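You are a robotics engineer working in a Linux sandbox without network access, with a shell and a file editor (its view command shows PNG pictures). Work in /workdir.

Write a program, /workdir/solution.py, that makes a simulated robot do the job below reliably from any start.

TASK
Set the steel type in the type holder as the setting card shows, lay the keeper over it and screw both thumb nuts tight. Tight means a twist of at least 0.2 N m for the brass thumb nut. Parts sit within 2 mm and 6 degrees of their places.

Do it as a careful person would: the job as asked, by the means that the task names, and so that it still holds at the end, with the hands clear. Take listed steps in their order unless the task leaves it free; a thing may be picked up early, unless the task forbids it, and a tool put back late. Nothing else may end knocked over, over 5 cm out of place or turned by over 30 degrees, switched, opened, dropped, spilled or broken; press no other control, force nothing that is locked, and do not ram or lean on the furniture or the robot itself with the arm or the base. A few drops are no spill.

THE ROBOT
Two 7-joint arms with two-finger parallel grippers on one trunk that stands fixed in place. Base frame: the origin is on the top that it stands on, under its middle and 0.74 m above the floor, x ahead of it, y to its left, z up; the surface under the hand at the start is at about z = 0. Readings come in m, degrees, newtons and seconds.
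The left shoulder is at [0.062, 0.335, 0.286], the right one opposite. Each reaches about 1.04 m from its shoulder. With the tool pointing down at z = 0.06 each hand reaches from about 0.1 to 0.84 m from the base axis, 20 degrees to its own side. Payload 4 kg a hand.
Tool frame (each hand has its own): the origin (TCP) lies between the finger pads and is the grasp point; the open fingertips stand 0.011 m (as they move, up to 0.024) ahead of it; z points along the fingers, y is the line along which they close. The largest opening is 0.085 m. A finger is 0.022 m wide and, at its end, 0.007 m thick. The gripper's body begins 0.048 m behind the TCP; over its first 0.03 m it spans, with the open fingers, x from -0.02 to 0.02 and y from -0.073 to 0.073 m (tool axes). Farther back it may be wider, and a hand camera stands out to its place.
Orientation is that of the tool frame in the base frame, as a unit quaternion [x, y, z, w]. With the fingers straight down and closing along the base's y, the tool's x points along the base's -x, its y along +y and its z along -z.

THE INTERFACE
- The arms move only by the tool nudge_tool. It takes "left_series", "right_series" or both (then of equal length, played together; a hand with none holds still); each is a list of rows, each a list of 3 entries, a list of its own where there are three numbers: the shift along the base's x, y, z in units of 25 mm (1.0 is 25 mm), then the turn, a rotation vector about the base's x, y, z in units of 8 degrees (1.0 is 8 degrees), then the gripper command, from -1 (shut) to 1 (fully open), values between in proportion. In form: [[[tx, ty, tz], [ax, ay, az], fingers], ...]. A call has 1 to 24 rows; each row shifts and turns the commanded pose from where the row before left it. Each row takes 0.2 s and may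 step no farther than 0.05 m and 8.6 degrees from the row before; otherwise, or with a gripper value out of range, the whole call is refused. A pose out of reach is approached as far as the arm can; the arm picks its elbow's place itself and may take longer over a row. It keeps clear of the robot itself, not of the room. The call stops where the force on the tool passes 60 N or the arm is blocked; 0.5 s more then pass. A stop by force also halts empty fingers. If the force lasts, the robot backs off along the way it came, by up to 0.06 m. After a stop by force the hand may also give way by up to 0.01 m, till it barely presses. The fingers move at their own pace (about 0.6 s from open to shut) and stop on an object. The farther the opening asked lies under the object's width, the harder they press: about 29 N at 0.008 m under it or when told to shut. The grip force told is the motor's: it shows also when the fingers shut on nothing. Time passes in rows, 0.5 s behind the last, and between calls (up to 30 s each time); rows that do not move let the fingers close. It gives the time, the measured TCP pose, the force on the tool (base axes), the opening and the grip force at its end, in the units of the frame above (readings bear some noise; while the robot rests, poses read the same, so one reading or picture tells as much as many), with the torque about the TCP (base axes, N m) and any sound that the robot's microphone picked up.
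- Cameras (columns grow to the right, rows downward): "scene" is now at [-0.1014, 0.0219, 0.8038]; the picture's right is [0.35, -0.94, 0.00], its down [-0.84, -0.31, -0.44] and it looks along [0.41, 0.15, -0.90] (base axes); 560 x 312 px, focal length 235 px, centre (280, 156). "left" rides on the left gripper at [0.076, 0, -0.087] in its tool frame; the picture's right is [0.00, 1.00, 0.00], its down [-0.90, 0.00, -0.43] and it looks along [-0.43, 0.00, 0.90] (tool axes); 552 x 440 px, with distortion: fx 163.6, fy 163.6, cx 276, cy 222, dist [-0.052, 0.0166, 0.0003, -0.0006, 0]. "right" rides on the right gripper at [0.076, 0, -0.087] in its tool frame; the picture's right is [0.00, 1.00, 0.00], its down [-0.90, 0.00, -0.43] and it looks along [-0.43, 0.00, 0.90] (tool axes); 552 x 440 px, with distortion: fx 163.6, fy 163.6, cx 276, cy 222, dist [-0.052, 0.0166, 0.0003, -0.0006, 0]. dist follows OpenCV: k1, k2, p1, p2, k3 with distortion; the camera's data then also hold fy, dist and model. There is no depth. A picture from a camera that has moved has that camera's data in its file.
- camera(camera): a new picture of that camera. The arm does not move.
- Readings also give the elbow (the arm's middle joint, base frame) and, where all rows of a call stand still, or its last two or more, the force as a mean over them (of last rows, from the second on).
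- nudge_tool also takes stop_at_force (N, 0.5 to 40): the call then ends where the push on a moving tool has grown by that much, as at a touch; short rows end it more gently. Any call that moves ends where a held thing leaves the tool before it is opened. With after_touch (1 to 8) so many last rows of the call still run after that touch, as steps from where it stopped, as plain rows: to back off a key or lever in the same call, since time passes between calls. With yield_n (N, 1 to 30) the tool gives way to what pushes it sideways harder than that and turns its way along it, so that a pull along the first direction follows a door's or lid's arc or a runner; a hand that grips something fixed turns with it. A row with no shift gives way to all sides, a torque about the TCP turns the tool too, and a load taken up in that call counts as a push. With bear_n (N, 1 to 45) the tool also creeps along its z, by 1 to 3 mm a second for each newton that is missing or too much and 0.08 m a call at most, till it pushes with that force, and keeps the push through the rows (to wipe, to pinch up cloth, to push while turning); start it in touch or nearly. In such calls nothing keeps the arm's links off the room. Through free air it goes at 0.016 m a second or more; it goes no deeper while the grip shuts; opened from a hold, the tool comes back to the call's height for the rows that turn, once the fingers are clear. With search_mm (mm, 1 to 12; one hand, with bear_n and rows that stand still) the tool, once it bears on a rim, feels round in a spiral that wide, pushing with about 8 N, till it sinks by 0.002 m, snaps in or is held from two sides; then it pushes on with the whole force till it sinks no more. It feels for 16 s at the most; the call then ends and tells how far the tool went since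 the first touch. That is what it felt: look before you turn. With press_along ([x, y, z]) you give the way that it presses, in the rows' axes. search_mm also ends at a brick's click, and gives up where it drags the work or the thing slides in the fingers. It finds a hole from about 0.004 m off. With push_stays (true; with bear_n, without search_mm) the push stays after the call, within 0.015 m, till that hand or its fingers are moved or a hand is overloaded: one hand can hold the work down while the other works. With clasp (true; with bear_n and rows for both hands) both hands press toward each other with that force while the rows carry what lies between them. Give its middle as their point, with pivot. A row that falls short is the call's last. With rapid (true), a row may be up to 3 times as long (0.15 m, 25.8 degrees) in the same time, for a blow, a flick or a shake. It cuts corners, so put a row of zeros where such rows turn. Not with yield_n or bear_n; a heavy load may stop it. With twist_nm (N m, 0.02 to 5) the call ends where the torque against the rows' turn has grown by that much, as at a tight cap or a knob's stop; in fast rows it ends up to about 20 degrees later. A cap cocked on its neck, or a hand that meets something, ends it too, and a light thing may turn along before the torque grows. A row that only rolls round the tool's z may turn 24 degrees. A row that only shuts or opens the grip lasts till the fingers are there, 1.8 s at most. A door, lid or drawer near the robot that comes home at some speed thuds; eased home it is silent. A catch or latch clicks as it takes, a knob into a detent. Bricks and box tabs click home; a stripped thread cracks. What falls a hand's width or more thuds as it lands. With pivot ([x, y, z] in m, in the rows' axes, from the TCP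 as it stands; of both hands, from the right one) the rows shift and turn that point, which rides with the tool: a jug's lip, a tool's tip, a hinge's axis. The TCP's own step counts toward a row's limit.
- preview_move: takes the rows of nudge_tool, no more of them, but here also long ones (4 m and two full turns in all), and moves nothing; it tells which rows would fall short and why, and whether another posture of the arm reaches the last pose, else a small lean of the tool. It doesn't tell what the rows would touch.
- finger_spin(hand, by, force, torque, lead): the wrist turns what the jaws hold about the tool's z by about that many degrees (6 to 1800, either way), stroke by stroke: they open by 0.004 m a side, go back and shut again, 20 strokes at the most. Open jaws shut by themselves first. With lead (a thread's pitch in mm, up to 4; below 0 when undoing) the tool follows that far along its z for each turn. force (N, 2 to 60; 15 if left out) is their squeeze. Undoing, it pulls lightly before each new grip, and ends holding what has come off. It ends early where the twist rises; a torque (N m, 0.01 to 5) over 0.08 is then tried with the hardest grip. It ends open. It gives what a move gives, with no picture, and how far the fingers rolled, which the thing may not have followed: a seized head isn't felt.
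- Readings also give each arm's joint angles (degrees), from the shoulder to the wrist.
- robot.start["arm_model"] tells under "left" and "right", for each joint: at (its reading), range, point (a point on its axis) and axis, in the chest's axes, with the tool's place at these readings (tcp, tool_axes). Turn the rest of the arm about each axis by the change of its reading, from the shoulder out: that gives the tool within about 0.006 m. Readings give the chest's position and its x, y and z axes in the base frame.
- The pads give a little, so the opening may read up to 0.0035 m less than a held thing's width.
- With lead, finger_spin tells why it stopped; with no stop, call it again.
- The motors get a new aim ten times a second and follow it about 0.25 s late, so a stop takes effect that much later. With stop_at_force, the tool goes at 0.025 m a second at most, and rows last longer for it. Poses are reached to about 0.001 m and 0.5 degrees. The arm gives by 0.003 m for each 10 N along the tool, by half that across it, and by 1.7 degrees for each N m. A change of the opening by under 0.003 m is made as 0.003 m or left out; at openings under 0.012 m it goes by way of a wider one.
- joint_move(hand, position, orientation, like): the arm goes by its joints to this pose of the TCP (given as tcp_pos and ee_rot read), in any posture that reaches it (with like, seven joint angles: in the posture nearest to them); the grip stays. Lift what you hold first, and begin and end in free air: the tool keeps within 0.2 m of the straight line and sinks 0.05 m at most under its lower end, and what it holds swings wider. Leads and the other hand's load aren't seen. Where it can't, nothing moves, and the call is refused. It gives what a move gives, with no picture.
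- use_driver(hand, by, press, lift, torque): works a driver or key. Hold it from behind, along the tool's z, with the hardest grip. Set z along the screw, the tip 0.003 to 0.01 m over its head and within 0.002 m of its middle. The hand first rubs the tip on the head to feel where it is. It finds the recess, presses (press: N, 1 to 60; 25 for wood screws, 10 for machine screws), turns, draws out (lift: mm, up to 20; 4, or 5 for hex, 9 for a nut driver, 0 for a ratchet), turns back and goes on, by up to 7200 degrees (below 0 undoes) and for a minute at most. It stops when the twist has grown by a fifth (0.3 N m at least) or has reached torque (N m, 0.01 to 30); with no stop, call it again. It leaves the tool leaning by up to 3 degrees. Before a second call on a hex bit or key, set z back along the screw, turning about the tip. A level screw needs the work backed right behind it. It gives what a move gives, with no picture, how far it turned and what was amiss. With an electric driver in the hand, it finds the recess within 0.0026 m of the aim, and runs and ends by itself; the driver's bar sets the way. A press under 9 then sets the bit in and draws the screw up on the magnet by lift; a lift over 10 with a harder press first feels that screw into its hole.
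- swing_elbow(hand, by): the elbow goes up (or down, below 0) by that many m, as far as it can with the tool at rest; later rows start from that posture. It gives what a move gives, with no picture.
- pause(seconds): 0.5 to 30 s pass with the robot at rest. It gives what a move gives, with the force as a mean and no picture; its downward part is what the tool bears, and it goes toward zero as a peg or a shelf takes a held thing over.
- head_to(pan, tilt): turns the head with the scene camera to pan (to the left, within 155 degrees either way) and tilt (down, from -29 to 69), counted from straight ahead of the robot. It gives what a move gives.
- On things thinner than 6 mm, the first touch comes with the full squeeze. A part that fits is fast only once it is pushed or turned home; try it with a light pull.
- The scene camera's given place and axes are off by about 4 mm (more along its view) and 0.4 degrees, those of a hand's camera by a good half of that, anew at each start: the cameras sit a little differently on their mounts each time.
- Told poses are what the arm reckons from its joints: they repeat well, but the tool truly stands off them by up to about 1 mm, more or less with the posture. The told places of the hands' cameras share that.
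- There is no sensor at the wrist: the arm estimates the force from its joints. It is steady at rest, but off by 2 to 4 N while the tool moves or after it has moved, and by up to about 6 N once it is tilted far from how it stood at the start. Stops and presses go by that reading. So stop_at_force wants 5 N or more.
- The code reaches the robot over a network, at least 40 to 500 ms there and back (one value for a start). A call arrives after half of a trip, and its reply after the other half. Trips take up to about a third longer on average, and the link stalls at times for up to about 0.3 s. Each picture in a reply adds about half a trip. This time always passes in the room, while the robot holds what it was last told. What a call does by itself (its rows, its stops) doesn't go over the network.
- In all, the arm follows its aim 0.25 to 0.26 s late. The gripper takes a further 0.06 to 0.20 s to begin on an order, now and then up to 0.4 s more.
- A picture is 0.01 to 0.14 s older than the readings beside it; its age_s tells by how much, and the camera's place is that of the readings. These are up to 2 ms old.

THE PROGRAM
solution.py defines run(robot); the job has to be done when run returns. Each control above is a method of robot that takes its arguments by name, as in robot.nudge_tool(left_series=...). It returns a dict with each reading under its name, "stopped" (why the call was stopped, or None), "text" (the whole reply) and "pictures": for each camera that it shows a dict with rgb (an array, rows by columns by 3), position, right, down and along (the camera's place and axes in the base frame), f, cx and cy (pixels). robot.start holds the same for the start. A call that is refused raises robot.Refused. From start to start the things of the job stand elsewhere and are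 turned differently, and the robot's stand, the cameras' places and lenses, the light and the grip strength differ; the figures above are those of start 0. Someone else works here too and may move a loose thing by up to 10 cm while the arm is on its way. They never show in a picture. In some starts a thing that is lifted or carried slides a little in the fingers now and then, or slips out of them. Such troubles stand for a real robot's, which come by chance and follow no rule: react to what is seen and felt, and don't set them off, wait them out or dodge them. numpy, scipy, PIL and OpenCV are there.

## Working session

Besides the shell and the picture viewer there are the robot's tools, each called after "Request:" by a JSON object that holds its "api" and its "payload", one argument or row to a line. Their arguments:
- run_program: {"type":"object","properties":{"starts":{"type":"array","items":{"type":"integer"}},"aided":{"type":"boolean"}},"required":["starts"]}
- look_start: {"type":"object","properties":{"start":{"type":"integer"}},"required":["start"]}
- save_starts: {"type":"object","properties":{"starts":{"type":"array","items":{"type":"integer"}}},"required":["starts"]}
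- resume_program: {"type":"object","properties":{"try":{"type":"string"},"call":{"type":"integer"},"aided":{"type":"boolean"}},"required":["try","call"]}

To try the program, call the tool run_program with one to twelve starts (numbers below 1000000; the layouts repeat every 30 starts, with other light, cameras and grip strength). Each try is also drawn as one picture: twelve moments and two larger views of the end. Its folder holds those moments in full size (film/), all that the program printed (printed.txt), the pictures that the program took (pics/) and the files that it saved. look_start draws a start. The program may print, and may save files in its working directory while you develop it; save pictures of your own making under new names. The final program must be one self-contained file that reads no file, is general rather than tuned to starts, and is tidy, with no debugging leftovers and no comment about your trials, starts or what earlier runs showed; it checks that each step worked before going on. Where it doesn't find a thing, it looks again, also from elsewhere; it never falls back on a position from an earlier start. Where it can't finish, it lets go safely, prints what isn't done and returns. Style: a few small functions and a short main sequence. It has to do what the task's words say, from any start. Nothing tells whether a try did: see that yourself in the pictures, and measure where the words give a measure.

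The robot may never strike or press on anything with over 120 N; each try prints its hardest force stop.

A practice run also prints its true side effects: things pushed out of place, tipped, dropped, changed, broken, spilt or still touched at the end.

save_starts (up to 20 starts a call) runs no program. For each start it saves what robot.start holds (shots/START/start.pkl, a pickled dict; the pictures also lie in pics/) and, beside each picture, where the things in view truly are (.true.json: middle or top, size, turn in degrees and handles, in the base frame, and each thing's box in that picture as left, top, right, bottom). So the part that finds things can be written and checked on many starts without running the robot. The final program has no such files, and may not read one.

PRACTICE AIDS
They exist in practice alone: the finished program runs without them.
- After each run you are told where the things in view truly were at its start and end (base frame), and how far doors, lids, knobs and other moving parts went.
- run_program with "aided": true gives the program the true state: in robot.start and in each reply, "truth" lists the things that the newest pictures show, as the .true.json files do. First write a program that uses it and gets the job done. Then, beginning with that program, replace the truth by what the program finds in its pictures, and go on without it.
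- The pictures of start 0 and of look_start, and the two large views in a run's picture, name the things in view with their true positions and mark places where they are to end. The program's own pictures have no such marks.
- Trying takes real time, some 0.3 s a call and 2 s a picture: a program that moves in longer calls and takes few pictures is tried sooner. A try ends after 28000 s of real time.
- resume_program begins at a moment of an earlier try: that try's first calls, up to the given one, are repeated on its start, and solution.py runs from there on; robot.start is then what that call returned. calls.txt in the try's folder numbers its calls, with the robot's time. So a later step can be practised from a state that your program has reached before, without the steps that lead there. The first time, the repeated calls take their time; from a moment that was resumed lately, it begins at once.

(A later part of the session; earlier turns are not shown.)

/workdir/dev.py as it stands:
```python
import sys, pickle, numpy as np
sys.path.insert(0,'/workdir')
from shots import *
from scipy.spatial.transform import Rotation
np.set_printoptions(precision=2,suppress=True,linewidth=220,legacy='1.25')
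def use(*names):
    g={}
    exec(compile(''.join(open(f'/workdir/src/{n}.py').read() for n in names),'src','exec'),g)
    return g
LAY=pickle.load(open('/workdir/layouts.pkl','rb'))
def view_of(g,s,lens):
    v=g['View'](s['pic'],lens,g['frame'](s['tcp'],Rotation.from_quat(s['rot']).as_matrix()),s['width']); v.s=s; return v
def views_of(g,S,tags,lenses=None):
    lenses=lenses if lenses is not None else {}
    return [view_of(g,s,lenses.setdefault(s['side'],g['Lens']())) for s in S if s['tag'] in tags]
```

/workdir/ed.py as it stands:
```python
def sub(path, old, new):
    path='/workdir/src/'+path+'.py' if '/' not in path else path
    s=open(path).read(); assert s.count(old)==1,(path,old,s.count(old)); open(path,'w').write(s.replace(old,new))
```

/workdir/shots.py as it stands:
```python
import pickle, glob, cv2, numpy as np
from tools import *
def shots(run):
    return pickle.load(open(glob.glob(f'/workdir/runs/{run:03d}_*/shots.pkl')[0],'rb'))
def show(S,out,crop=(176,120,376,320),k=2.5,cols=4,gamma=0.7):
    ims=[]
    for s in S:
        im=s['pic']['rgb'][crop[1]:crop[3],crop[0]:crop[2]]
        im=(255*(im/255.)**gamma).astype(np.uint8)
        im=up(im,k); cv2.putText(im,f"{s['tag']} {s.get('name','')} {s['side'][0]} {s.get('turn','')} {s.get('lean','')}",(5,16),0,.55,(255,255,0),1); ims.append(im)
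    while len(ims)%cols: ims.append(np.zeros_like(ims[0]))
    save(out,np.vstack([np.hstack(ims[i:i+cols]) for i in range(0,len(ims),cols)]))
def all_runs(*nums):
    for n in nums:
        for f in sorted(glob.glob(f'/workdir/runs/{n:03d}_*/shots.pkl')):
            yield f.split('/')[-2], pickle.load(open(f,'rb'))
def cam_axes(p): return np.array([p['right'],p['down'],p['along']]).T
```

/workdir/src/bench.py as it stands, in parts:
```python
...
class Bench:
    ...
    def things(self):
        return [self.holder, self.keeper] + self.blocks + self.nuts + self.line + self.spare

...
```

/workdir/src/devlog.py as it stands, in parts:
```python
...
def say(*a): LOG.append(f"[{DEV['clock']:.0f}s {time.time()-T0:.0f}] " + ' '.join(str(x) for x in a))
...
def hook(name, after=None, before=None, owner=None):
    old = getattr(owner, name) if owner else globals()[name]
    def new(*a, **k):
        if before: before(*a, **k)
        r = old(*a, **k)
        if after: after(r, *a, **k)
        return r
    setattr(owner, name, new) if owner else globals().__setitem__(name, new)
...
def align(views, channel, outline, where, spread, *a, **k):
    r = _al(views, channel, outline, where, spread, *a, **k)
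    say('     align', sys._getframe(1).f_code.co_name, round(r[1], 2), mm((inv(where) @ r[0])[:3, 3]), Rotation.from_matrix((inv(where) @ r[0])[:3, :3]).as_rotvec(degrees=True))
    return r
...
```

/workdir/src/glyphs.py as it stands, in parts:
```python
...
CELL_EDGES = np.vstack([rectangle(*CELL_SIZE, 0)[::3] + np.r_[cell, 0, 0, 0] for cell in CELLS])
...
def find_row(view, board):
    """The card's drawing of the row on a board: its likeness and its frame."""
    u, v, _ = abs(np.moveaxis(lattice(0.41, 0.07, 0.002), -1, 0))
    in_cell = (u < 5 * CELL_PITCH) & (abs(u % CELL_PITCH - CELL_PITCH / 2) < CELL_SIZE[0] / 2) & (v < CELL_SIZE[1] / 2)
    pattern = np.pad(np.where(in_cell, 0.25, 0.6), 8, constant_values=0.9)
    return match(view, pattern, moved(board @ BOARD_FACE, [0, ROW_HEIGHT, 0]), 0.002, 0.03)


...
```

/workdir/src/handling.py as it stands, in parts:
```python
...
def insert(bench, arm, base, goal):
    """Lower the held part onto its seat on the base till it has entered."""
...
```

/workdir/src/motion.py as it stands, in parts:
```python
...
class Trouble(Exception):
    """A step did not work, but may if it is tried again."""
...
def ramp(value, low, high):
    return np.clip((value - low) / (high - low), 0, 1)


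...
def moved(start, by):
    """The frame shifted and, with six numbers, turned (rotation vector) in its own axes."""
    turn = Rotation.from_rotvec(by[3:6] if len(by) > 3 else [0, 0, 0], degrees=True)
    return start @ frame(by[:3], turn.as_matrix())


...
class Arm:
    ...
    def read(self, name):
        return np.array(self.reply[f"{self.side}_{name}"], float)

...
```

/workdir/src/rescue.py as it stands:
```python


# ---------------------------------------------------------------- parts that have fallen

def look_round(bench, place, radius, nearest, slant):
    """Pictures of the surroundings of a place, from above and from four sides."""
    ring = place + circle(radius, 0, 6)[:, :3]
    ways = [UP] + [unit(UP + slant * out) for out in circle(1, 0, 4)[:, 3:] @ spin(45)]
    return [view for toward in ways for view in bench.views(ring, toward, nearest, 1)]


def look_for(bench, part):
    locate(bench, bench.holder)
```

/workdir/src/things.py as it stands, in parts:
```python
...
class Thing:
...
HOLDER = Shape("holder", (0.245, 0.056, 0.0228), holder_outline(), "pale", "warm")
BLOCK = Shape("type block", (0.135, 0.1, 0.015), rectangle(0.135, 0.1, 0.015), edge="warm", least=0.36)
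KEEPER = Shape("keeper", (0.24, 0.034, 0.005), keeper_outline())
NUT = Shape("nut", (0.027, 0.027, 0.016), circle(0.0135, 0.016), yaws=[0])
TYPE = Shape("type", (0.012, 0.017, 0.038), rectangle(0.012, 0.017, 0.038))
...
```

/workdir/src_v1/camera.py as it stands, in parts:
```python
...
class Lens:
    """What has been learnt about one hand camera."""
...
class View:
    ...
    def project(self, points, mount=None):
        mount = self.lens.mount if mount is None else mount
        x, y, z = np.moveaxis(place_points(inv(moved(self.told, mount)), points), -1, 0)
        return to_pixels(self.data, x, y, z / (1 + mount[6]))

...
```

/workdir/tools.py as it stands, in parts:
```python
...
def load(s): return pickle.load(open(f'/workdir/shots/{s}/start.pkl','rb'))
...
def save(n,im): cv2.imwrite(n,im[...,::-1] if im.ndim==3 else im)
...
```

View /workdir/tmp/a.png

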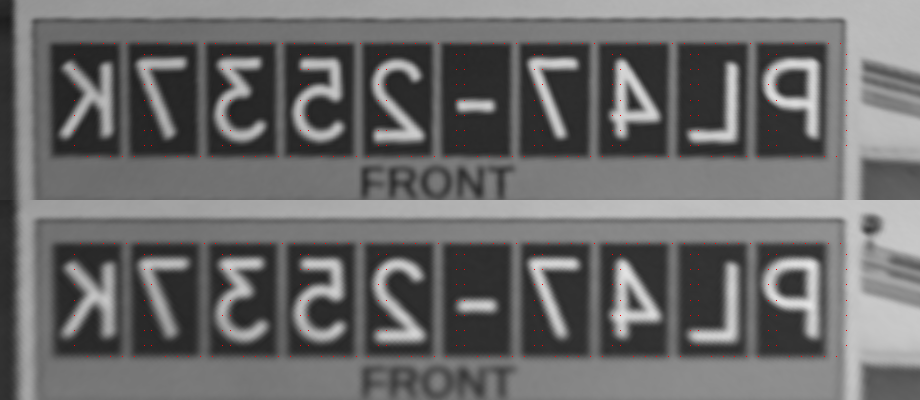

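```bash
cd /workdir && ./py - <<'EOF'
from ed import sub
sub('glyphs','''    row, fit = align([view], "dark", CELL_EDGES, find_row(view, board)[1], [0.005, 0.005, 0.005, 2, 2, 1], 3.0)
''','''    rough = find_row(view, board)[1]
    row, fit = max((align([view], "dark", CELL_EDGES, moved(rough, [along, 0, 0]), [.005, .005, .005, 2, 2, 1], 3.0)
                    for along in np.linspace(-0.025, 0.025, 11)), key=lambda found: found[1])
''')
sub('camera','''        self.pale = (1 - self.mat) * (1 - self.golden) * ramp(self.light / np.median(self.light[:220]), 0.6, 0.9)
''','''        self.pale = (1 - self.mat) * (1 - self.golden) * ramp(self.light / np.median(self.light[:220]), 0.6, 0.9)
        shade = self.light / np.median(self.light[:220][self.mat[:220] >= np.median(self.mat[:220])])
        self.steel = (1 - self.golden) * np.maximum(ramp(shade, 0.6, 0.4), (1 - self.mat) * ramp(shade, 1.05, 0.8))
''')
sub('devlog',"""            if r.get('sound')""","""            if name == 'nudge_tool': DEV['last'] = r
            if r.get('sound')""")
sub('devlog',"""_ti = Trouble.__init__""","""def _played(r, arm, rows, **k):
    if not r and not arm.reply['stopped']:
        say('    SHORT', arm.side, sys._getframe(3).f_code.co_name, sys._getframe(4).f_code.co_name, 'rows', len(rows), 'pose', arm.pose, 'q', arm.read('joint angles'), 'elbow', arm.read('elbow'), [l for l in arm.reply['text'].split('\\n') if not l.startswith(('left_', 'right_', 'chest', 'head', 'clock'))])
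hook('play', _played, owner=Arm)
_ti = Trouble.__init__""")
EOF
cat > tmp/dr.py <<'EOF'
from dev import *
g=use('motion','camera','things','glyphs','bench','handling','rescue','job'); globals().update(g)
SH={s.name:s for s in (HOLDER,BLOCK,KEEPER,NUT,TYPE)}
class B: pass
def cases(runs=('027_start3','027_start9','027_start19','027_start23'),kind=None):
    for run in runs:
        S=pickle.load(open(f'/workdir/runs/{run}/shots.pkl','rb')); D=pickle.load(open(f'/workdir/runs/{run}/drops.pkl','rb'))
        def V(r):
            out=[]
            for s in S[r[0]:r[1]]:
                L=Lens(); L.mount=s['mount']; L.mat=s['mat']; out.append(view_of(g,s,L))
            return out
        for k,d in enumerate(D):
            b=B(); b.things=[Thing(SH[n],w,gl) for n,w,gl in d['things']]; part=b.things[d['index']]
            b.holder,b.keeper,b.blocks=b.things[0],b.things[1],b.things[2:4]
            if kind and part.shape.name not in kind: continue
            yield f'{run[9:]}.{k}',b,part,d['truth'],V(d['far']),V(d['near'])
def crop(v,c,ch=None,r=36,k=2):
    p=v.project(np.array(c)); im=v.data['rgb'] if ch is None else np.dstack([(getattr(v,ch)*255).astype(np.uint8)]*3)
    im=cv2.getRectSubPix(np.ascontiguousarray(im),(2*r,2*r),(float(p[0]),float(p[1])))
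    return up(im if ch else (255*(im/255.)**.7).astype(np.uint8),k)
if __name__=='__main__':
    rows=[]
    for name,b,part,t,far,near in cases(kind=['type']):
        if name not in ('3.0','3.3','9.2','9.4','19.1','19.2','23.0','23.5'): continue
        ims=[crop(v,t['centre'],ch,k=1.7) for v in near for ch in (None,'steel')]
        ims+=[np.zeros_like(ims[0])]*(10-len(ims)); rows.append(np.hstack(ims))
    save('tmp/a.png',np.vstack(rows))
EOF
./py tmp/dr.py
```

```text
(no output)
```

View /workdir/tmp/a.png

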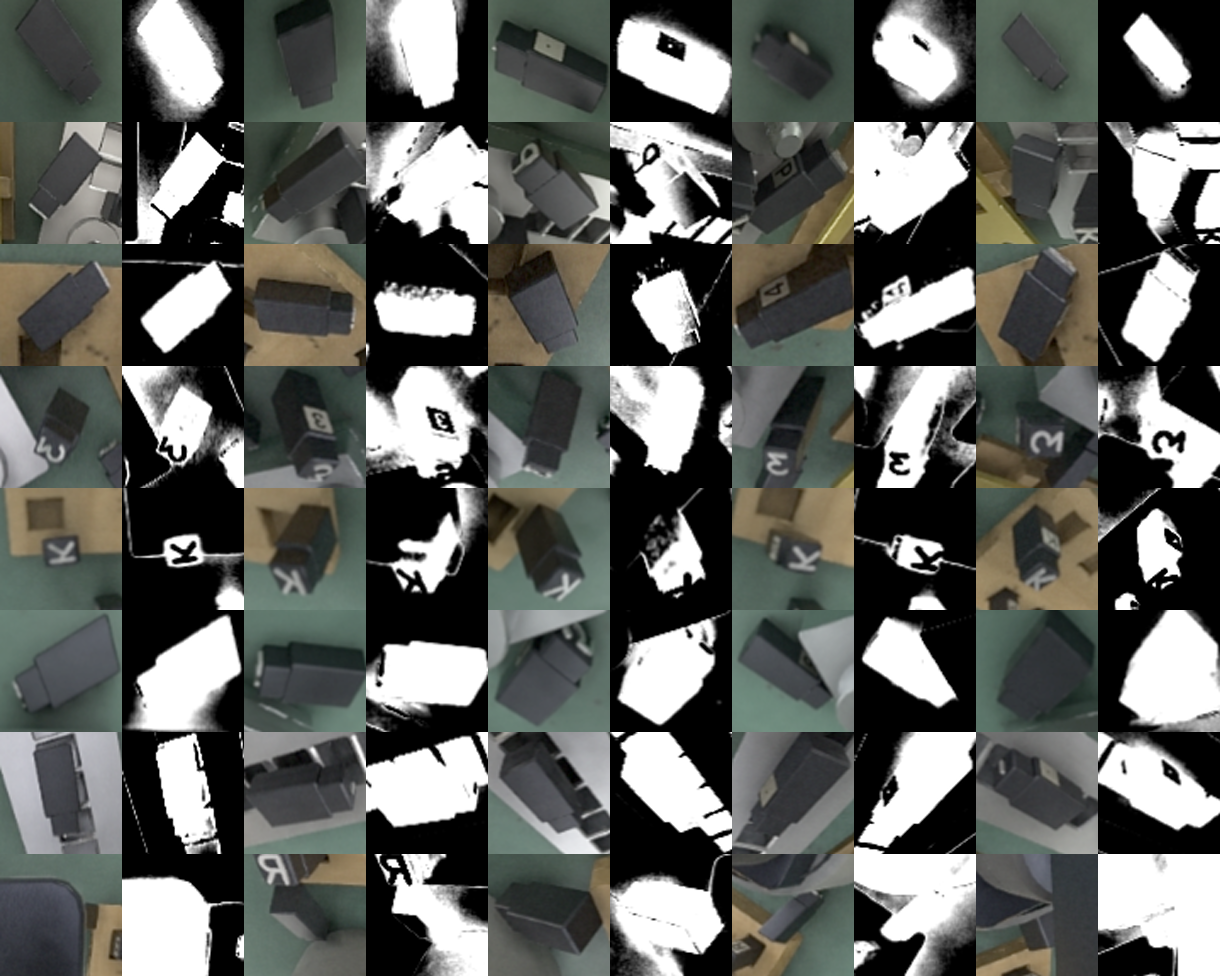

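```bash
cd /workdir && cat > tmp/t44.py <<'EOF'
import sys; sys.path.insert(0,'/workdir/tmp')
from dr import *
rows=[]
for name,b,part,t,far,near in cases(kind=['nut','keeper']):
    print(name,t['tilt'],len(far),len(near))
    if name in ('19.5','23.6'): continue
    r=26 if part.shape is NUT else 130
    ims=[cv2.resize(crop(v,t['centre'],None,r=r,k=3 if r<50 else 1),(200,200),interpolation=cv2.INTER_AREA if r>50 else cv2.INTER_CUBIC) for v in near]
    ims+=[np.zeros_like(ims[0])]*(5-len(ims)); rows.append(np.hstack(ims))
save('tmp/a.png',np.vstack(rows))
EOF
./py tmp/t44.py
```

```text
3.5 180 5 5
9.5 0 5 5
9.6 0 5 5
19.5 0 5 5
19.6 180 5 5
23.6 180 5 5
23.7 140 5 5
```

View /workdir/tmp/a.png

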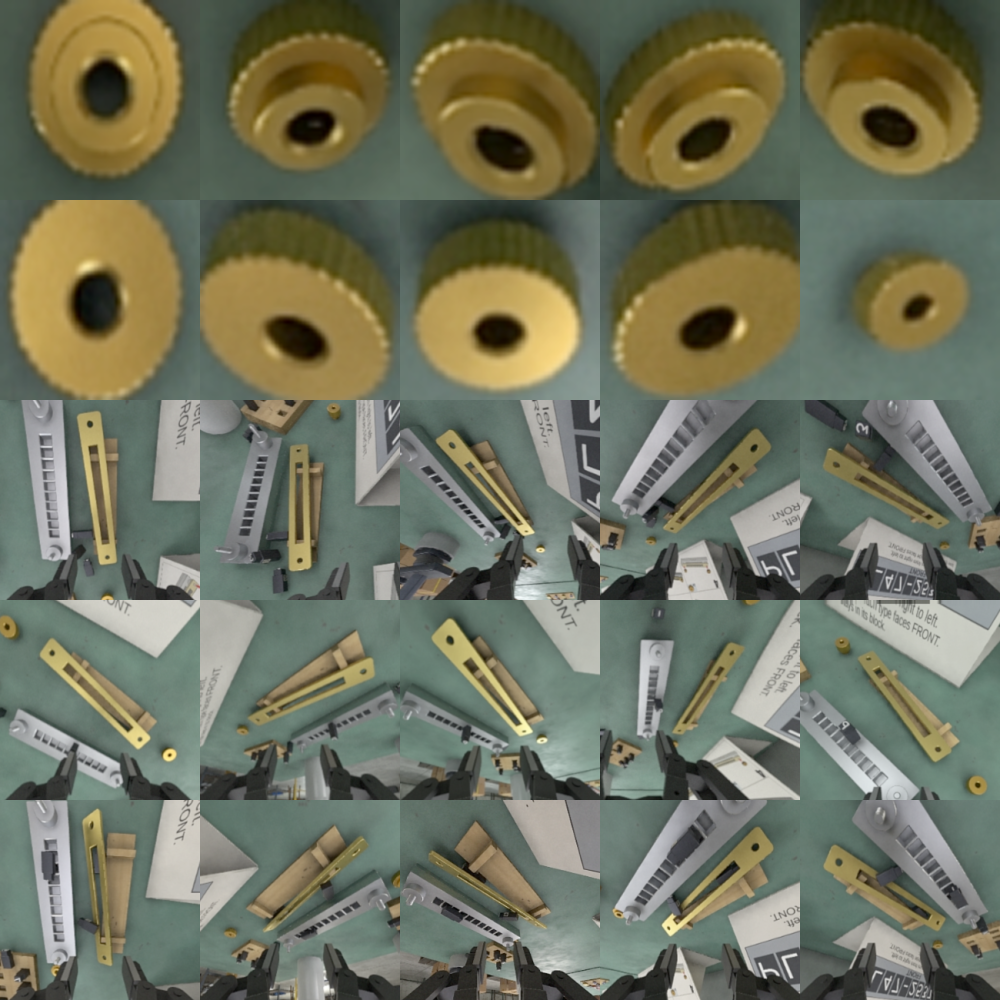

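```bash
cd /workdir && ls && wc -l src/*.py && cat build.sh && cat src/motion.py
```

```text
build.sh
build_truth.sh
dev.py
ed.py
kin.py
layouts.pkl
lib0.py
pics
py
runs
shots
shots.py
solution.py
src
src_v1
start0
t1.py
t2.py
t3.py
t4.py
t5.py
tmp
tools.py
  182 src/bench.py
  162 src/camera.py
   64 src/collect.py
  106 src/devlog.py
   37 src/drops.py
   77 src/glyphs.py
  230 src/handling.py
  166 src/job.py
   11 src/look1.py
  346 src/motion.py
   13 src/rescue.py
  114 src/things.py
  110 src/truth1.py
  193 src/truth2.py
 1811 total
#!/bin/bash
cd /workdir/src; cat motion.py camera.py things.py glyphs.py bench.py handling.py $(ls rescue.py 2>/dev/null) job.py "$@" > ../solution.py; cd ..; python3 -c "exec(compile(open('solution.py').read(),'solution.py','exec'))" && wc -l solution.py
from collections import namedtuple

import cv2
import numpy as np
from scipy.ndimage import gaussian_filter1d
from scipy.optimize import least_squares, linear_sum_assignment
from scipy.spatial import cKDTree
from scipy.spatial.transform import Rotation


class Trouble(Exception):
    """A step did not work, but may if it is tried again."""


class DeadEnd(Exception):
    """The job cannot be finished."""


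# ---------------------------------------------------------------- geometry
# Lengths are metres and angles degrees. A frame is a 4 x 4 matrix. A hand pose is
# (x, y, z, yaw, lean); a positive lean tips the fingers toward the hand camera's side.

UP = np.array([0.0, 0.0, 1.0])
inv, norm = np.linalg.inv, np.linalg.norm


def wrap(angle):
    return (angle + 180.0) % 360.0 - 180.0


def unit(v):
    return v / norm(v, axis=-1, keepdims=True)


def ramp(value, low, high):
    return np.clip((value - low) / (high - low), 0, 1)


def spin(yaw):
    return Rotation.from_euler("z", yaw, degrees=True).as_matrix()


def frame(place, axes=np.eye(3)):
    result = np.eye(4)
    result[:3, :3], result[:3, 3] = axes, place
    return result


def flat_frame(x, y, z=0.0, yaw=0.0):
    return frame([x, y, z], spin(yaw))


def moved(start, by):
    """The frame shifted and, with six numbers, turned (rotation vector) in its own axes."""
    turn = Rotation.from_rotvec(by[3:6] if len(by) > 3 else [0, 0, 0], degrees=True)
    return start @ frame(by[:3], turn.as_matrix())


def place_points(where, points):
    return np.asarray(points, float) @ where[:3, :3].T + where[:3, 3]


def heading(where):
    return np.degrees(np.arctan2(where[1, 0], where[0, 0]))


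def lattice(width, depth, cell):
    """Points on a plane, as rows from back to front and columns from left to right."""
    u = (np.arange(round(width / cell)) - (round(width / cell) - 1) / 2) * cell
    v = (np.arange(round(depth / cell)) - (round(depth / cell) - 1) / 2) * -cell
    return np.stack(np.broadcast_arrays(u[None], v[:, None], 0.0), -1)


def tool_axes(pose):
    angles = np.asarray(pose, float)[..., 3:5] + [0.0, 180.0]
    return Rotation.from_euler("ZY", angles, degrees=True).as_matrix()


def tool_frame(pose):
    return frame(pose[:3], tool_axes(pose))


def hand_pose(tool):
    yaw, lean = np.arctan2(-tool[0, 1], tool[1, 1]), np.arctan2(tool[2, 0], -tool[2, 2])
    return np.r_[tool[:3, 3], np.degrees([yaw, lean])]


def shifted(pose, by):
    return pose + np.r_[by, 0.0, 0.0]


def raised(pose, by):
    return shifted(pose, by * UP)


# ---------------------------------------------------------------- arms

WRIST = 0.3095                    # from the TCP back to the wrist joint
UPPER_ARM, FOREARM = 0.4208, 0.3143
REACH = (0.250, 0.722)            # usable distances from shoulder to wrist
FULL_OPENING = 0.085
TRAVEL_HEIGHT = 0.11
BACK_OF_BENCH = 0.61
COLUMNS = np.array([[0.06, 0.33, 0.054], [0.06, -0.33, 0.054], [-0.015, 0.0, 0.042]])   # x, y, radius
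BODY_BALLS = np.array(            # x, y, z and radius in the tool frame, the wrist last
    [[0, .038, -.05, .024], [0, -.038, -.05, .024], [.072, 0, -.1, .03]]
    + [[0, 0, -back, .045] for back in (.1, .15, .2, .25, WRIST)])
FINGER_BALL = np.array([[0, 0, 0, .022]])
KEEPER_BALLS = np.array([[x, 0, .016, .022] for x in (-.105, -.05, 0, .05, .105)])
CAMERA_PLACE = np.array([0.076, 0.0, -0.087])
CAMERA_AXES = np.array([[0, -0.9, -0.43], [1, 0, 0], [0, -0.43, 0.9]])


def tip_ahead(opening):
    """How far the fingertips stand ahead of the TCP."""
    return 0.024 - 0.013 * ((opening + 0.012) / 0.097) ** 2


class Arm:
    def __init__(self, robot, side):
        self.robot, self.side = robot, side
        self.sign = 1 if side == "left" else -1
        self.shoulder = np.array([0.06, 0.33 * self.sign, 0.2857])
        self.reply = robot.start
        self.aim = self.tool
        self.opening = FULL_OPENING
        self.part = self.held = None      # the thing in the fingers, and its frame in the tool frame
        self.boards = cKDTree(np.zeros((0, 3)))
        self.lens = Lens()

    def read(self, name):
        return np.array(self.reply[f"{self.side}_{name}"], float)

    @property
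    def tool(self):
        """The measured tool frame."""
        return frame(self.read("tcp_pos"), Rotation.from_quat(self.read("ee_rot")).as_matrix())

    @property
    def width(self):
        return float(self.read("width"))

    @property
    def pose(self):
        """The commanded hand pose."""
        return hand_pose(self.aim)

    @property
    def load_height(self):
        """The height of the held part's underside."""
        return Thing(self.part.shape, self.tool @ self.held).lowest

    # -- reach

    def to_polar(self, pose):
        """Bearing and distance of the wrist, height, the camera's turn from outward, lean."""
        out = pose[:2] - WRIST * tool_axes(pose)[:2, 2] - self.shoulder[:2]
        bearing = np.degrees(np.arctan2(out[1], out[0]))
        return np.array([bearing, np.hypot(*out), pose[2], wrap(pose[3] + 180 - bearing), pose[4]])

    def from_polar(self, polar):
        bearing, radius, z, turn, lean = np.moveaxis(np.asarray(polar, float), -1, 0)
        pose = np.stack([radius * np.cos(np.radians(bearing)), radius * np.sin(np.radians(bearing)),
                         z, turn + bearing - 180, lean], -1)
        pose[..., :2] += self.shoulder[:2] + WRIST * tool_axes(pose)[..., :2, 2]
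        return pose

    def posture(self, poses):
        """Slope of the upper arm, bend and roll of the wrist, with the elbow up."""
        axes = tool_axes(poses)
        span = poses[:, :3] - WRIST * axes[:, :, 2] - self.shoulder
        length = norm(span, axis=1, keepdims=True)
        along = (UPPER_ARM ** 2 - FOREARM ** 2 + length ** 2) / (2 * length)
        rise = unit(UP - unit(span) * unit(span)[:, 2:])
        elbow = unit(span) * along + rise * np.sqrt(np.maximum(UPPER_ARM ** 2 - along ** 2, 0))
        fore = np.einsum("ni,nij->nj", unit(span - elbow), axes)
        return np.degrees([np.arctan2(elbow[:, 2], np.sum(elbow[:, :2] * unit(span[:, :2]), axis=1)),
                           np.arccos(np.clip(fore[:, 2], -1, 1)), np.arctan2(fore[:, 1], fore[:, 0])])

    def room(self, poses):
        """For each pose, the room to each of the arm's limits and obstacles; a degree counts as 1 mm."""
        poses = np.atleast_2d(poses)
        shape = np.r_[KEEPER_BALLS if self.part and self.part.shape is KEEPER else FINGER_BALL, BODY_BALLS]
        balls, radius = poses[:, None, :3] + np.einsum("nij,bj->nbi", tool_axes(poses), shape[:, :3]), shape[:, 3]
        span = balls[:, -1] - self.shoulder
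        slope, bend, roll = self.posture(poses)
        forearm = self.shoulder[:2] + np.linspace(0.3, 1, 8)[:, None, None] * span[:, :2]
        columns = norm(balls[:, :, None, :2] - COLUMNS[:, :2], axis=-1) - COLUMNS[:, 2]
        boards = self.boards.query(balls, distance_upper_bound=0.15)[0]
        return np.c_[norm(span, axis=1) - REACH[0], REACH[1] - norm(span, axis=1),
                     np.c_[81 - slope, bend - 6, 112 - bend, 158 - abs(roll)] / 1000,
                     np.min((balls[..., 2] - radius)[:, -len(BODY_BALLS):], axis=1) - 0.041,
                     np.min(columns.min(2) - radius, axis=1), np.min(boards - radius, axis=1) - 0.012,
                     norm(forearm - COLUMNS[2, :2], axis=-1).min(0) - 0.085,
                     BACK_OF_BENCH - np.max(balls[..., 0] + radius, axis=1)]

    def margin(self, poses):
        """The least room over the last but one axis of an array of poses."""
        poses = np.asarray(poses, float)
        return self.room(poses.reshape(-1, 5)).reshape(poses.shape[:-2] + (-1,)).min(-1)

    def route(self, start, goal):
        """Poses from start to goal that swing round the shoulder and keep clear, or None."""
        a, b = self.to_polar(start), self.to_polar(goal)
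        if abs(a[3]) > 120 and np.array_equal(start, self.pose):
            roll = self.read("joint angles")[6] * -self.sign
            a[3] += 360 * np.round((roll - a[3]) / 360)
        floor = np.minimum(0.0, self.room([start, goal]).min(0) - 0.002)
        floor[5] = -1.0 if abs(a[3]) > 150 else floor[5]
        chance = np.random.default_rng(0)
        for attempt in range(200):
            stops = [a, b]
            if attempt:
                shift = chance.normal(size=5) * [12, 0.05, 0.08, 25, 8] * min(1.0, attempt / 40)
                shift[2] = abs(shift[2])
                stops[1:1] = [a + (b - a) * part + shift for part in np.sort(chance.random(2))]
            poses = self.from_polar(np.vstack([
                np.linspace(p, q, 2 + int(np.max(abs(q - p) / [4, .03, .03, 7, 5])))[1:]
                for p, q in zip(stops, stops[1:])]))
            if np.all(self.room(poses) >= floor):
                return poses
        return None

    def viewpoints(self, points, toward=UP, nearest=0.15, like=None, offsets=np.zeros((1, 3)), share=1.0):
        """Poses that show a share of these points from a direction: the handiest or the most alike first.

        The camera stands on that line of sight through the points' middle, or at one of the offsets from it.
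        """
        yaw, lean, distance, offset = (grid.ravel() for grid in np.meshgrid(
            np.arange(-180, 180, 15), np.arange(-45, 46, 7.5), nearest + np.arange(0, 0.25, 0.02), range(len(offsets))))
        poses = np.c_[np.zeros((len(yaw), 3)), yaw + (0 if like is None else like[3]), lean]
        axes = tool_axes(poses)
        eyes = np.mean(points, axis=0) + distance[:, None] * toward + offsets[offset]
        poses[:, :3] = eyes - axes @ CAMERA_PLACE
        camera = self.robot.start["pictures"][self.side]
        pixels = to_pixels(camera, *np.moveaxis((points - eyes[:, None]) @ axes @ CAMERA_AXES, -1, 0))
        central = norm(pixels - [camera["cx"], camera["cy"]], axis=-1) < 205
        shown = np.mean(in_picture(camera, pixels, 0.0) & central, axis=1)
        cost = 600 * distance + 200 * norm(offsets[offset], axis=1) + 90 * (1 - shown) + (
            0.4 * abs(lean) + 0.15 * abs(self.posture(poses)[2]) if like is None
            else 2.5 * abs(yaw) + 1.5 * abs(lean - like[4]))
        lowest = TRAVEL_HEIGHT if self.part else 0.085
        order = np.argsort(cost)
        poses = poses[order[((shown >= share) & (poses[:, 2] > lowest))[order]]]
        return poses[self.room(poses).min(1) > 0.004] if len(poses) else poses

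    # -- moves

    def rows(self, poses, step, turn=8.0):
        rows, last = [], self.aim
        grip = float(np.clip(2 * self.opening / FULL_OPENING - 1, -1, 1))
        for tool in map(tool_frame, np.atleast_2d(poses)):
            shift = tool[:3, 3] - last[:3, 3]
            twist = Rotation.from_matrix(tool[:3, :3] @ last[:3, :3].T).as_rotvec(degrees=True)
            n = 1 + int(max(norm(shift) / step, norm(twist) / turn) - 1e-6)
            rows += [[(shift / n / 0.025).tolist(), (twist / n / 8).tolist(), grip]] * n
            last = tool
        return rows

    def in_reach(self, poses):
        """Ask the robot whether it can follow these poses from where it is."""
        poses = poses[np.unique(np.linspace(0, len(poses) - 1, 24).round().astype(int))]
        try:
            reply = self.robot.preview_move(**{f"{self.side}_series": self.rows(poses, 10.0, 360.0)})
        except self.robot.Refused:
            return True
        return "fall short" not in reply["text"]

    def play(self, rows, **options):
        """Run rows; returns False if the robot stopped early."""
        for first in range(0, len(rows), 24):
            batch = rows[first:first + 24]
            self.reply = self.robot.nudge_tool(**{f"{self.side}_series": batch}, **options)
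            for shift, twist, _ in batch:
                turn = Rotation.from_rotvec(np.multiply(twist, 8), degrees=True).as_matrix()
                self.aim = frame(self.aim[:3, 3] + np.multiply(shift, 0.025), turn @ self.aim[:3, :3])
            stopped = self.reply["stopped"]
            if stopped or norm(self.tool[:3, 3] - self.aim[:3, 3]) > 0.006:
                if options:
                    self.aim[2, 3] = self.tool[2, 3]
                else:
                    self.aim = self.tool
                if stopped and "left the tool" in stopped:
                    raise Trouble("a part slipped out of the fingers")
                return False
        return True

    def go(self, poses, step=0.045):
        if not self.play(self.rows(poses, step)):
            raise Trouble(f"the {self.side} arm was stopped: {self.reply['stopped']}")

    def travel(self, goal):
        way = self.route(self.pose, goal)
        if way is None:
            raise Trouble(f"no clear way for the {self.side} hand")
        self.go(way)

    def try_travel(self, goal):
        """Go to a pose if the robot finds the whole way open; returns whether it did."""
        self.rise_to(min(TRAVEL_HEIGHT, goal[2]))
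        way = self.route(self.pose, goal)
        if way is None or not self.in_reach(way):
            return False
        self.go(way)
        return True

    def rise_to(self, z, step=0.02):
        if self.pose[2] < z - 0.001:
            self.go(raised(self.pose, z - self.pose[2]), step)

    def steer(self, point, goal, heights):
        """Lower a point that rides with the tool over a goal, correcting by the measured pose."""
        for step, height in enumerate(heights + heights[-1:] * 3):
            miss = goal - place_points(self.tool, point)
            if step >= len(heights) and norm(miss[:2]) < 0.0005:
                break
            self.go(shifted(self.pose, miss * ([0.5, 0.5, 1] if step else [0.8, 0.8, 1]) + height * UP), 0.008)

    def feel_down(self, z, force=7.0):
        """Gently lower the held part till its underside is at a height, or it meets something."""
        for _ in range(3):
            before = self.load_height
            arrived = self.play(self.rows(raised(self.pose, z - before), 0.002), stop_at_force=force)
            if arrived or self.load_height < z + 0.001 or before - self.load_height < 0.001:
                break

    def feel_round(self):
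        """Bear down lightly and feel in a spiral till the held part sinks."""
        self.play([[[0, 0, 0], [0, 0, 0], -1]] * 2, bear_n=8, search_mm=4, press_along=[0, 0, -1])
        self.aim = self.tool

    def set_opening(self, opening):
        self.opening = opening
        self.play(self.rows(self.pose, 1.0))
        return self.width

    def park(self):
        self.rise_to(TRAVEL_HEIGHT)
        self.travel(self.from_polar([75.0 * self.sign, 0.42, 0.31, 0.0, 0.0]))
        if abs(self.read("joint angles")[2]) > 25:
            self.reply = self.robot.swing_elbow(hand=self.side, by=0.3)

    def look(self):
        self.reply = self.robot.pause(seconds=0.5)
        picture = self.robot.camera(camera=self.side)["pictures"][self.side]
        return View(picture, self.lens, self.tool, self.width)
```

```bash
cd /workdir && cat src/camera.py src/things.py
```

```text
# ---------------------------------------------------------------- cameras

MOUNT_SPREAD = [0.002] * 3 + [0.2] * 3 + [0.005]


class Lens:
    """What has been learnt about one hand camera."""

    def __init__(self):
        self.mount = np.zeros(7)      # error of its told place, axes and focal length
        self.calibrated = False
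        self.mat = None               # the colour in which it shows the mat


class View:
    """One picture of a hand camera, with the channels in which things stand out."""

    def __init__(self, picture, lens, tool, opening):
        self.data, self.lens, self.tool, self.opening = picture, lens, tool, opening
        self.told = frame(picture["position"], np.array([picture[k] for k in ("right", "down", "along")]).T)
        rgb = picture["rgb"].astype(np.float32)
        if lens.mat is None:
            pixels = rgb[:220].reshape(-1, 3) + 4
            greenness = pixels[:, 1] / pixels[:, 0]
            green = pixels[greenness > np.percentile(greenness, 60)]
            lens.mat = np.median(green / green[:, 1:2], axis=0)
        red, green, blue = np.moveaxis(rgb / lens.mat, -1, 0)
        self.light, self.dark, self.warm, self.yellow = rgb.mean(-1), -rgb.mean(-1), red - green, green - blue
        red, green, blue = (np.log(cv2.GaussianBlur(colour, (0, 0), 0.7) + 6) for colour in (red, green, blue))
        self.mat = 1 - ramp(np.hypot(red - green, blue - green), 0.1, 0.17)
        self.golden = ramp(green - blue, 0.07, 0.17) * ramp(red - green, 0.1, 0.2)
        self.pale = (1 - self.mat) * (1 - self.golden) * ramp(self.light / np.median(self.light[:220]), 0.6, 0.9)
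        shade = self.light / np.median(self.light[:220][self.mat[:220] >= np.median(self.mat[:220])])
        self.steel = (1 - self.golden) * np.maximum(ramp(shade, 0.6, 0.4), (1 - self.mat) * ramp(shade, 1.05, 0.8))

    @property
    def origin(self):
        return moved(self.told, self.lens.mount)[:3, 3]

    def project(self, points, mount=None):
        mount = self.lens.mount if mount is None else mount
        x, y, z = np.moveaxis(place_points(inv(moved(self.told, mount)), points), -1, 0)
        return to_pixels(self.data, x, y, z / (1 + mount[6]))

    def shows(self, pixels):
        return in_picture(self.data, pixels, self.opening)

    def sample(self, channel, pixels):
        return cv2.remap(getattr(self, channel), pixels.astype(np.float32), None, cv2.INTER_CUBIC,
                         borderMode=cv2.BORDER_REPLICATE)

    def rectify(self, channel, plane, width, depth, cell):
        """The picture as it lies on the xy plane of a frame, and where that plane is seen."""
        pixels = self.project(place_points(plane, lattice(width, depth, cell)))
        return self.sample(channel, pixels), self.shows(pixels)


def to_pixels(camera, x, y, z):
    z = np.maximum(z, 0.3 * np.hypot(x, y) + 1e-6)
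    x, y = x / z, y / z
    k1, k2, p1, p2, k3 = camera["dist"]
    r = x * x + y * y
    scale = 1 + r * (k1 + r * (k2 + r * k3))
    return np.stack([camera["cx"] + camera["f"] * (x * scale + 2 * p1 * x * y + p2 * (r + 2 * x * x)),
                     camera["cy"] + camera["fy"] * (y * scale + p1 * (r + 2 * y * y) + 2 * p2 * x * y)], -1)


def in_picture(camera, pixels, opening):
    """Whether pixels lie in the picture and are not hidden by the gripper."""
    height, width = camera["rgb"].shape[:2]
    column, row = pixels[..., 0], pixels[..., 1]
    across, ahead = abs(column - camera["cx"]) / camera["f"], (row - camera["cy"]) / camera["f"]
    gap = opening / 0.246
    free = (ahead < 0.075 + 0.55 * np.maximum(across - gap - 0.09, 0)) | ((across < gap - 0.04) & (ahead < 0.55))
    return free & (column > 4) & (column < width - 5) & (row > 4) & (row < height - 5)


def match(view, pattern, plane, cell, reach):
    """Slide a pattern over the xy plane of a frame; returns the best likeness and the frame there."""
    extra = round(reach / cell)
    rows, columns = np.array(pattern.shape) + 2 * extra
    picture = view.rectify("light", plane, columns * cell, rows * cell, cell)[0]
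    scores = cv2.matchTemplate(picture, pattern.astype(np.float32), cv2.TM_CCOEFF_NORMED)
    row, column = np.unravel_index(scores.argmax(), scores.shape)
    return float(scores.max()), moved(plane, [(column - extra) * cell, (extra - row) * cell, 0])


# An outline is an array of rows: a point on an edge, and the direction out of the thing there.

def rectangle(width, depth, z, corner=0.003):
    rows = []
    for size, half, way in ((width, depth / 2, [0, 1, 0]), (depth, width / 2, [1, 0, 0])):
        steps = np.linspace(-size / 2 + corner, size / 2 - corner, int(90 * np.sqrt(size)))
        for out in (np.array(way), -np.array(way)):
            rows += [np.r_[out * half + np.cross(UP, out) * s + z * UP, out] for s in steps]
    return np.array(rows)


def circle(radius, z, count=28):
    out = np.array([spin(angle)[:, 0] for angle in np.arange(count) * 360 / count])
    return np.c_[out * radius + z * UP, out]


def find_edges(view, channel, outline, where, reach):
    """Which of the outline's points show, with their edges' pixels, normals and strengths."""
    points, out = place_points(where, outline[:, :3]), outline[:, 3:] @ where[:3, :3].T
    pixels = view.project(points)
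    side_shows = np.sum(unit(view.origin - points) * out, axis=1) * outline[:, 2] > 0.0008
    keep = view.shows(pixels) & ~side_shows
    if not keep.any():
        return keep, np.zeros((0, 2)), np.zeros((0, 2)), np.zeros(0)
    points, out, pixels = points[keep], out[keep], pixels[keep]
    run = unit(view.project(points + 0.001 * np.cross(where[:3, 2], out)) - pixels)
    normal = run[:, ::-1] * [1, -1]
    normal *= np.sign(np.sum(normal * (view.project(points + 0.001 * out) - pixels), axis=1))[:, None]
    steps = np.arange(-reach - 3, reach + 3.1, 0.25)
    line = pixels[:, None] + steps[:, None] * normal[:, None]
    profile = sum(view.sample(channel, line + side * run[:, None]) for side in (-1, 0, 1)) / 3
    fall = -gaussian_filter1d(profile, 3.5, axis=1, order=1)[:, 11:-11]
    best = fall[:, 1:-1].argmax(1) + 1
    before, peak, after = (fall[np.arange(len(fall)), best + k] for k in (-1, 0, 1))
    crest = (peak > before) & (peak >= after) & (peak > 0.35)
    offset = steps[best + 11] + 0.125 * (after - before) / np.maximum(2 * peak - before - after, 1e-6)
    strength = np.where(crest, np.minimum(peak / (0.6 * np.percentile(peak, 70) + 1e-6), 1), 0) ** 2
    return keep, pixels + np.clip(offset, -reach, reach)[:, None] * normal, normal, strength


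def align(views, channel, outline, where, spread, reach=5.0, held=False, calibrate=False):
    """Move a frame till its outline lies on the pictures' edges; returns it and the share that fits.

    spread tells how far the frame may be off in its own six freedoms. A held frame is given in
    the tool frame. With calibrate, the camera's mounting error is found as well.
    """
    spread = np.r_[spread, MOUNT_SPREAD if calibrate else []]
    free = np.flatnonzero(spread)
    change = np.r_[np.zeros(6), views[0].lens.mount if calibrate else []]
    starts = [view.tool @ where if held else where for view in views]

    def misses(trial):
        mount = trial[6:] if calibrate else None
        return np.concatenate([
            np.sum((view.project(place_points(moved(start, trial), outline[keep, :3]), mount) - pixels) * normal, 1)
            for view, start, (keep, pixels, normal, _) in zip(views, starts, found)])

    for width in (reach, reach / 2, 2.0, 1.5):
        found = [find_edges(view, channel, outline, moved(start, change), width) for view, start in zip(views, starts)]
        strength = np.concatenate([edges[3] for edges in found])
        if np.count_nonzero(strength) < 6:
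            return where, 0.0
        miss = misses(change)
        slopes = np.array([misses(change + 0.01 * spread * np.eye(len(spread))[i]) - miss for i in free]).T * 100
        step = np.zeros(len(free))
        for scale in (width, width / 2, width / 4, width / 4):
            weight = strength / (1 + ((miss + slopes @ step) / scale) ** 2) ** 2
            step = -np.linalg.solve(slopes.T * weight @ slopes + np.eye(len(free)),
                                    slopes.T @ (weight * miss) + change[free] / spread[free])
        change[free] += step * spread[free]
        if calibrate:
            views[0].lens.mount = change[6:].copy()
    return moved(where, change), float(np.mean((abs(misses(change)) < 0.8) & (strength > 0.1)))


# ---------------------------------------------------------------- things on the bench
# A thing's frame lies under its middle; x runs along it, y to its back, z up.

class Shape:
    """What a kind of thing looks like: its size, its top edge and the channels that show it."""

    def __init__(self, name, size, outline, colour="golden", edge="yellow", yaws=range(-180, 0, 3), least=0.55):
        self.name, self.size, self.outline = name, np.array(size), outline
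        self.colour, self.edge, self.yaws, self.least = colour, edge, yaws, least
        self.inside = outline[:, :2] - 0.005 * outline[:, 3:5]
        self.outside = outline[:, :2] + 0.009 * outline[:, 3:5]


class Thing:
    def __init__(self, shape, where, glyph=None):
        self.shape, self.where, self.glyph = shape, where, glyph

    @property
    def place(self):
        return self.where[:3, 3]

    @property
    def middle(self):
        return place_points(self.where, self.shape.size * UP / 2)

    @property
    def upright(self):
        return self.where[2, 2] > 0.99

    @property
    def lowest(self):
        return self.middle[2] - abs(self.where[2, :3]) @ self.shape.size / 2

    def corners(self, border=0.0):
        width, depth, height = self.shape.size + [2 * border, 2 * border, 0]
        return place_points(self.where, [[x * width / 2, y * depth / 2, height] for x in (-1, 1) for y in (-1, 1)])

    def distance(self, points):
        """How far points are from the thing's bounding box."""
        half = self.shape.size / 2
        return np.max(abs(place_points(inv(self.where), points) - half * UP) - half, axis=-1)

    def bears(self, other):
        """Whether another thing's middle is over this one."""
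        return self.distance(np.r_[other.middle[:2], self.middle[2]]) < 0


def holder_outline():
    """The holder's top edge but for the middle of its ends, which the studs' bosses may hide."""
    sides = rectangle(0.245, 0.056, 0.0228)
    ends = [[x * 0.1225, y * v, 0.0228, x, 0, 0] for x in (-1, 1) for y in (-1, 1) for v in np.linspace(.017, .025, 6)]
    return np.r_[sides[sides[:, 4] != 0], ends]


def keeper_outline():
    """The keeper's top edge, in which the ends count as much as the long sides."""
    edge = rectangle(0.24, 0.034, 0.005, corner=0.006)
    return np.repeat(edge, np.where(edge[:, 3], 3, 1), axis=0)


HOLDER = Shape("holder", (0.245, 0.056, 0.0228), holder_outline(), "pale", "warm")
BLOCK = Shape("type block", (0.135, 0.1, 0.015), rectangle(0.135, 0.1, 0.015), edge="warm", least=0.36)
KEEPER = Shape("keeper", (0.24, 0.034, 0.005), keeper_outline())
NUT = Shape("nut", (0.027, 0.027, 0.016), circle(0.0135, 0.016), yaws=[0])
TYPE = Shape("type", (0.012, 0.017, 0.038), rectangle(0.012, 0.017, 0.038))
BOARD = Shape("board", (0.42, 0.3, 0.0), rectangle(0.42, 0.3, 0.0), "pale", yaws=range(-130, -49, 2), least=0.88)
BOARD.inside = np.array([[u, 0.01] for u in np.linspace(-0.2, 0.2, 40)])       # a board is found by its foot
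BOARD.outside = np.r_[BOARD.inside - [0, 0.02], [[-0.222, 0.002], [0.222, 0.002]] * 4]
BOARD_FACE = moved(np.eye(4), [0, 0, 0, 60, 0, 0])

SLOTS = [[u, 0.03, 0.006] for u in (-.032, 0, .032)] + [[u, -0.03, 0.006] for u in (-.048, -.016, .016, .048)]
POCKETS = [[(i - 4.5) * 0.016, 0, 0.008] for i in range(10)]
STUDS = [[-0.105, 0, 0.053], [0.105, 0, 0.053]]
KEEPER_ON_REST, KEEPER_SEATED = 0.0178, 0.0365


def footprint(views, shape, centre, size, cell):
    """Maps of where the shape's colour stands and where the mat shows: 1 yes, -1 no, 0 unseen.

    The steeper a picture looks down on a place, the more it counts there.
    """
    planes = [frame(centre + z * UP) for z in (0, shape.size[2])]
    own = mat = count = 0
    for view in views:
        (low, seen), (high, seen_too) = (view.rectify(shape.colour, plane, *size, cell) for plane in planes)
        seen = (seen & seen_too) * unit(view.origin - centre - lattice(*size, cell))[..., 2] ** 6
        own += seen * (2 * np.minimum(low, high) - 1)
        mat += seen * (2 * np.maximum(*(view.rectify("mat", plane, *size, cell)[0] for plane in planes)) - 1)
        count += seen
    return own / (count + 1e-6), mat / (count + 1e-6)


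def search(views, shape, centre, size, count=1, cell=0.004):
    """The frames at which a shape stands out from the mat in an area, the clearest first."""
    own, mat = footprint(views, shape, centre, size, cell)
    half = int(norm(shape.outside, axis=1).max() / cell) + 1

    def share(values, points, yaw):
        columns, rows = np.round(points @ spin(yaw)[:2, :2].T / cell).astype(int).T
        kernel = np.zeros((2 * half + 1, 2 * half + 1), np.float32)
        np.add.at(kernel, (half - rows, half + columns), 1 / len(points))
        return ramp(cv2.filter2D(values.astype(np.float32), -1, kernel, borderType=cv2.BORDER_CONSTANT), -0.2, 1)

    scores = np.sqrt([share(own, shape.inside, yaw) * share(mat, shape.outside, yaw) for yaw in shape.yaws])
    places, best, found = lattice(*size, cell) + centre, cv2.GaussianBlur(scores.max(0), (3, 3), 0.6), []
    for _ in range(count):
        at = np.unravel_index(best.argmax(), best.shape)
        yaw = shape.yaws[gaussian_filter1d(scores[:, at[0], at[1]], 0.6).argmax()]
        if best[at] > shape.least:
            found.append(flat_frame(*places[at], yaw))
        best[norm(places - places[at], axis=-1) < 1.3 * half * cell] = -1
    return found
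```

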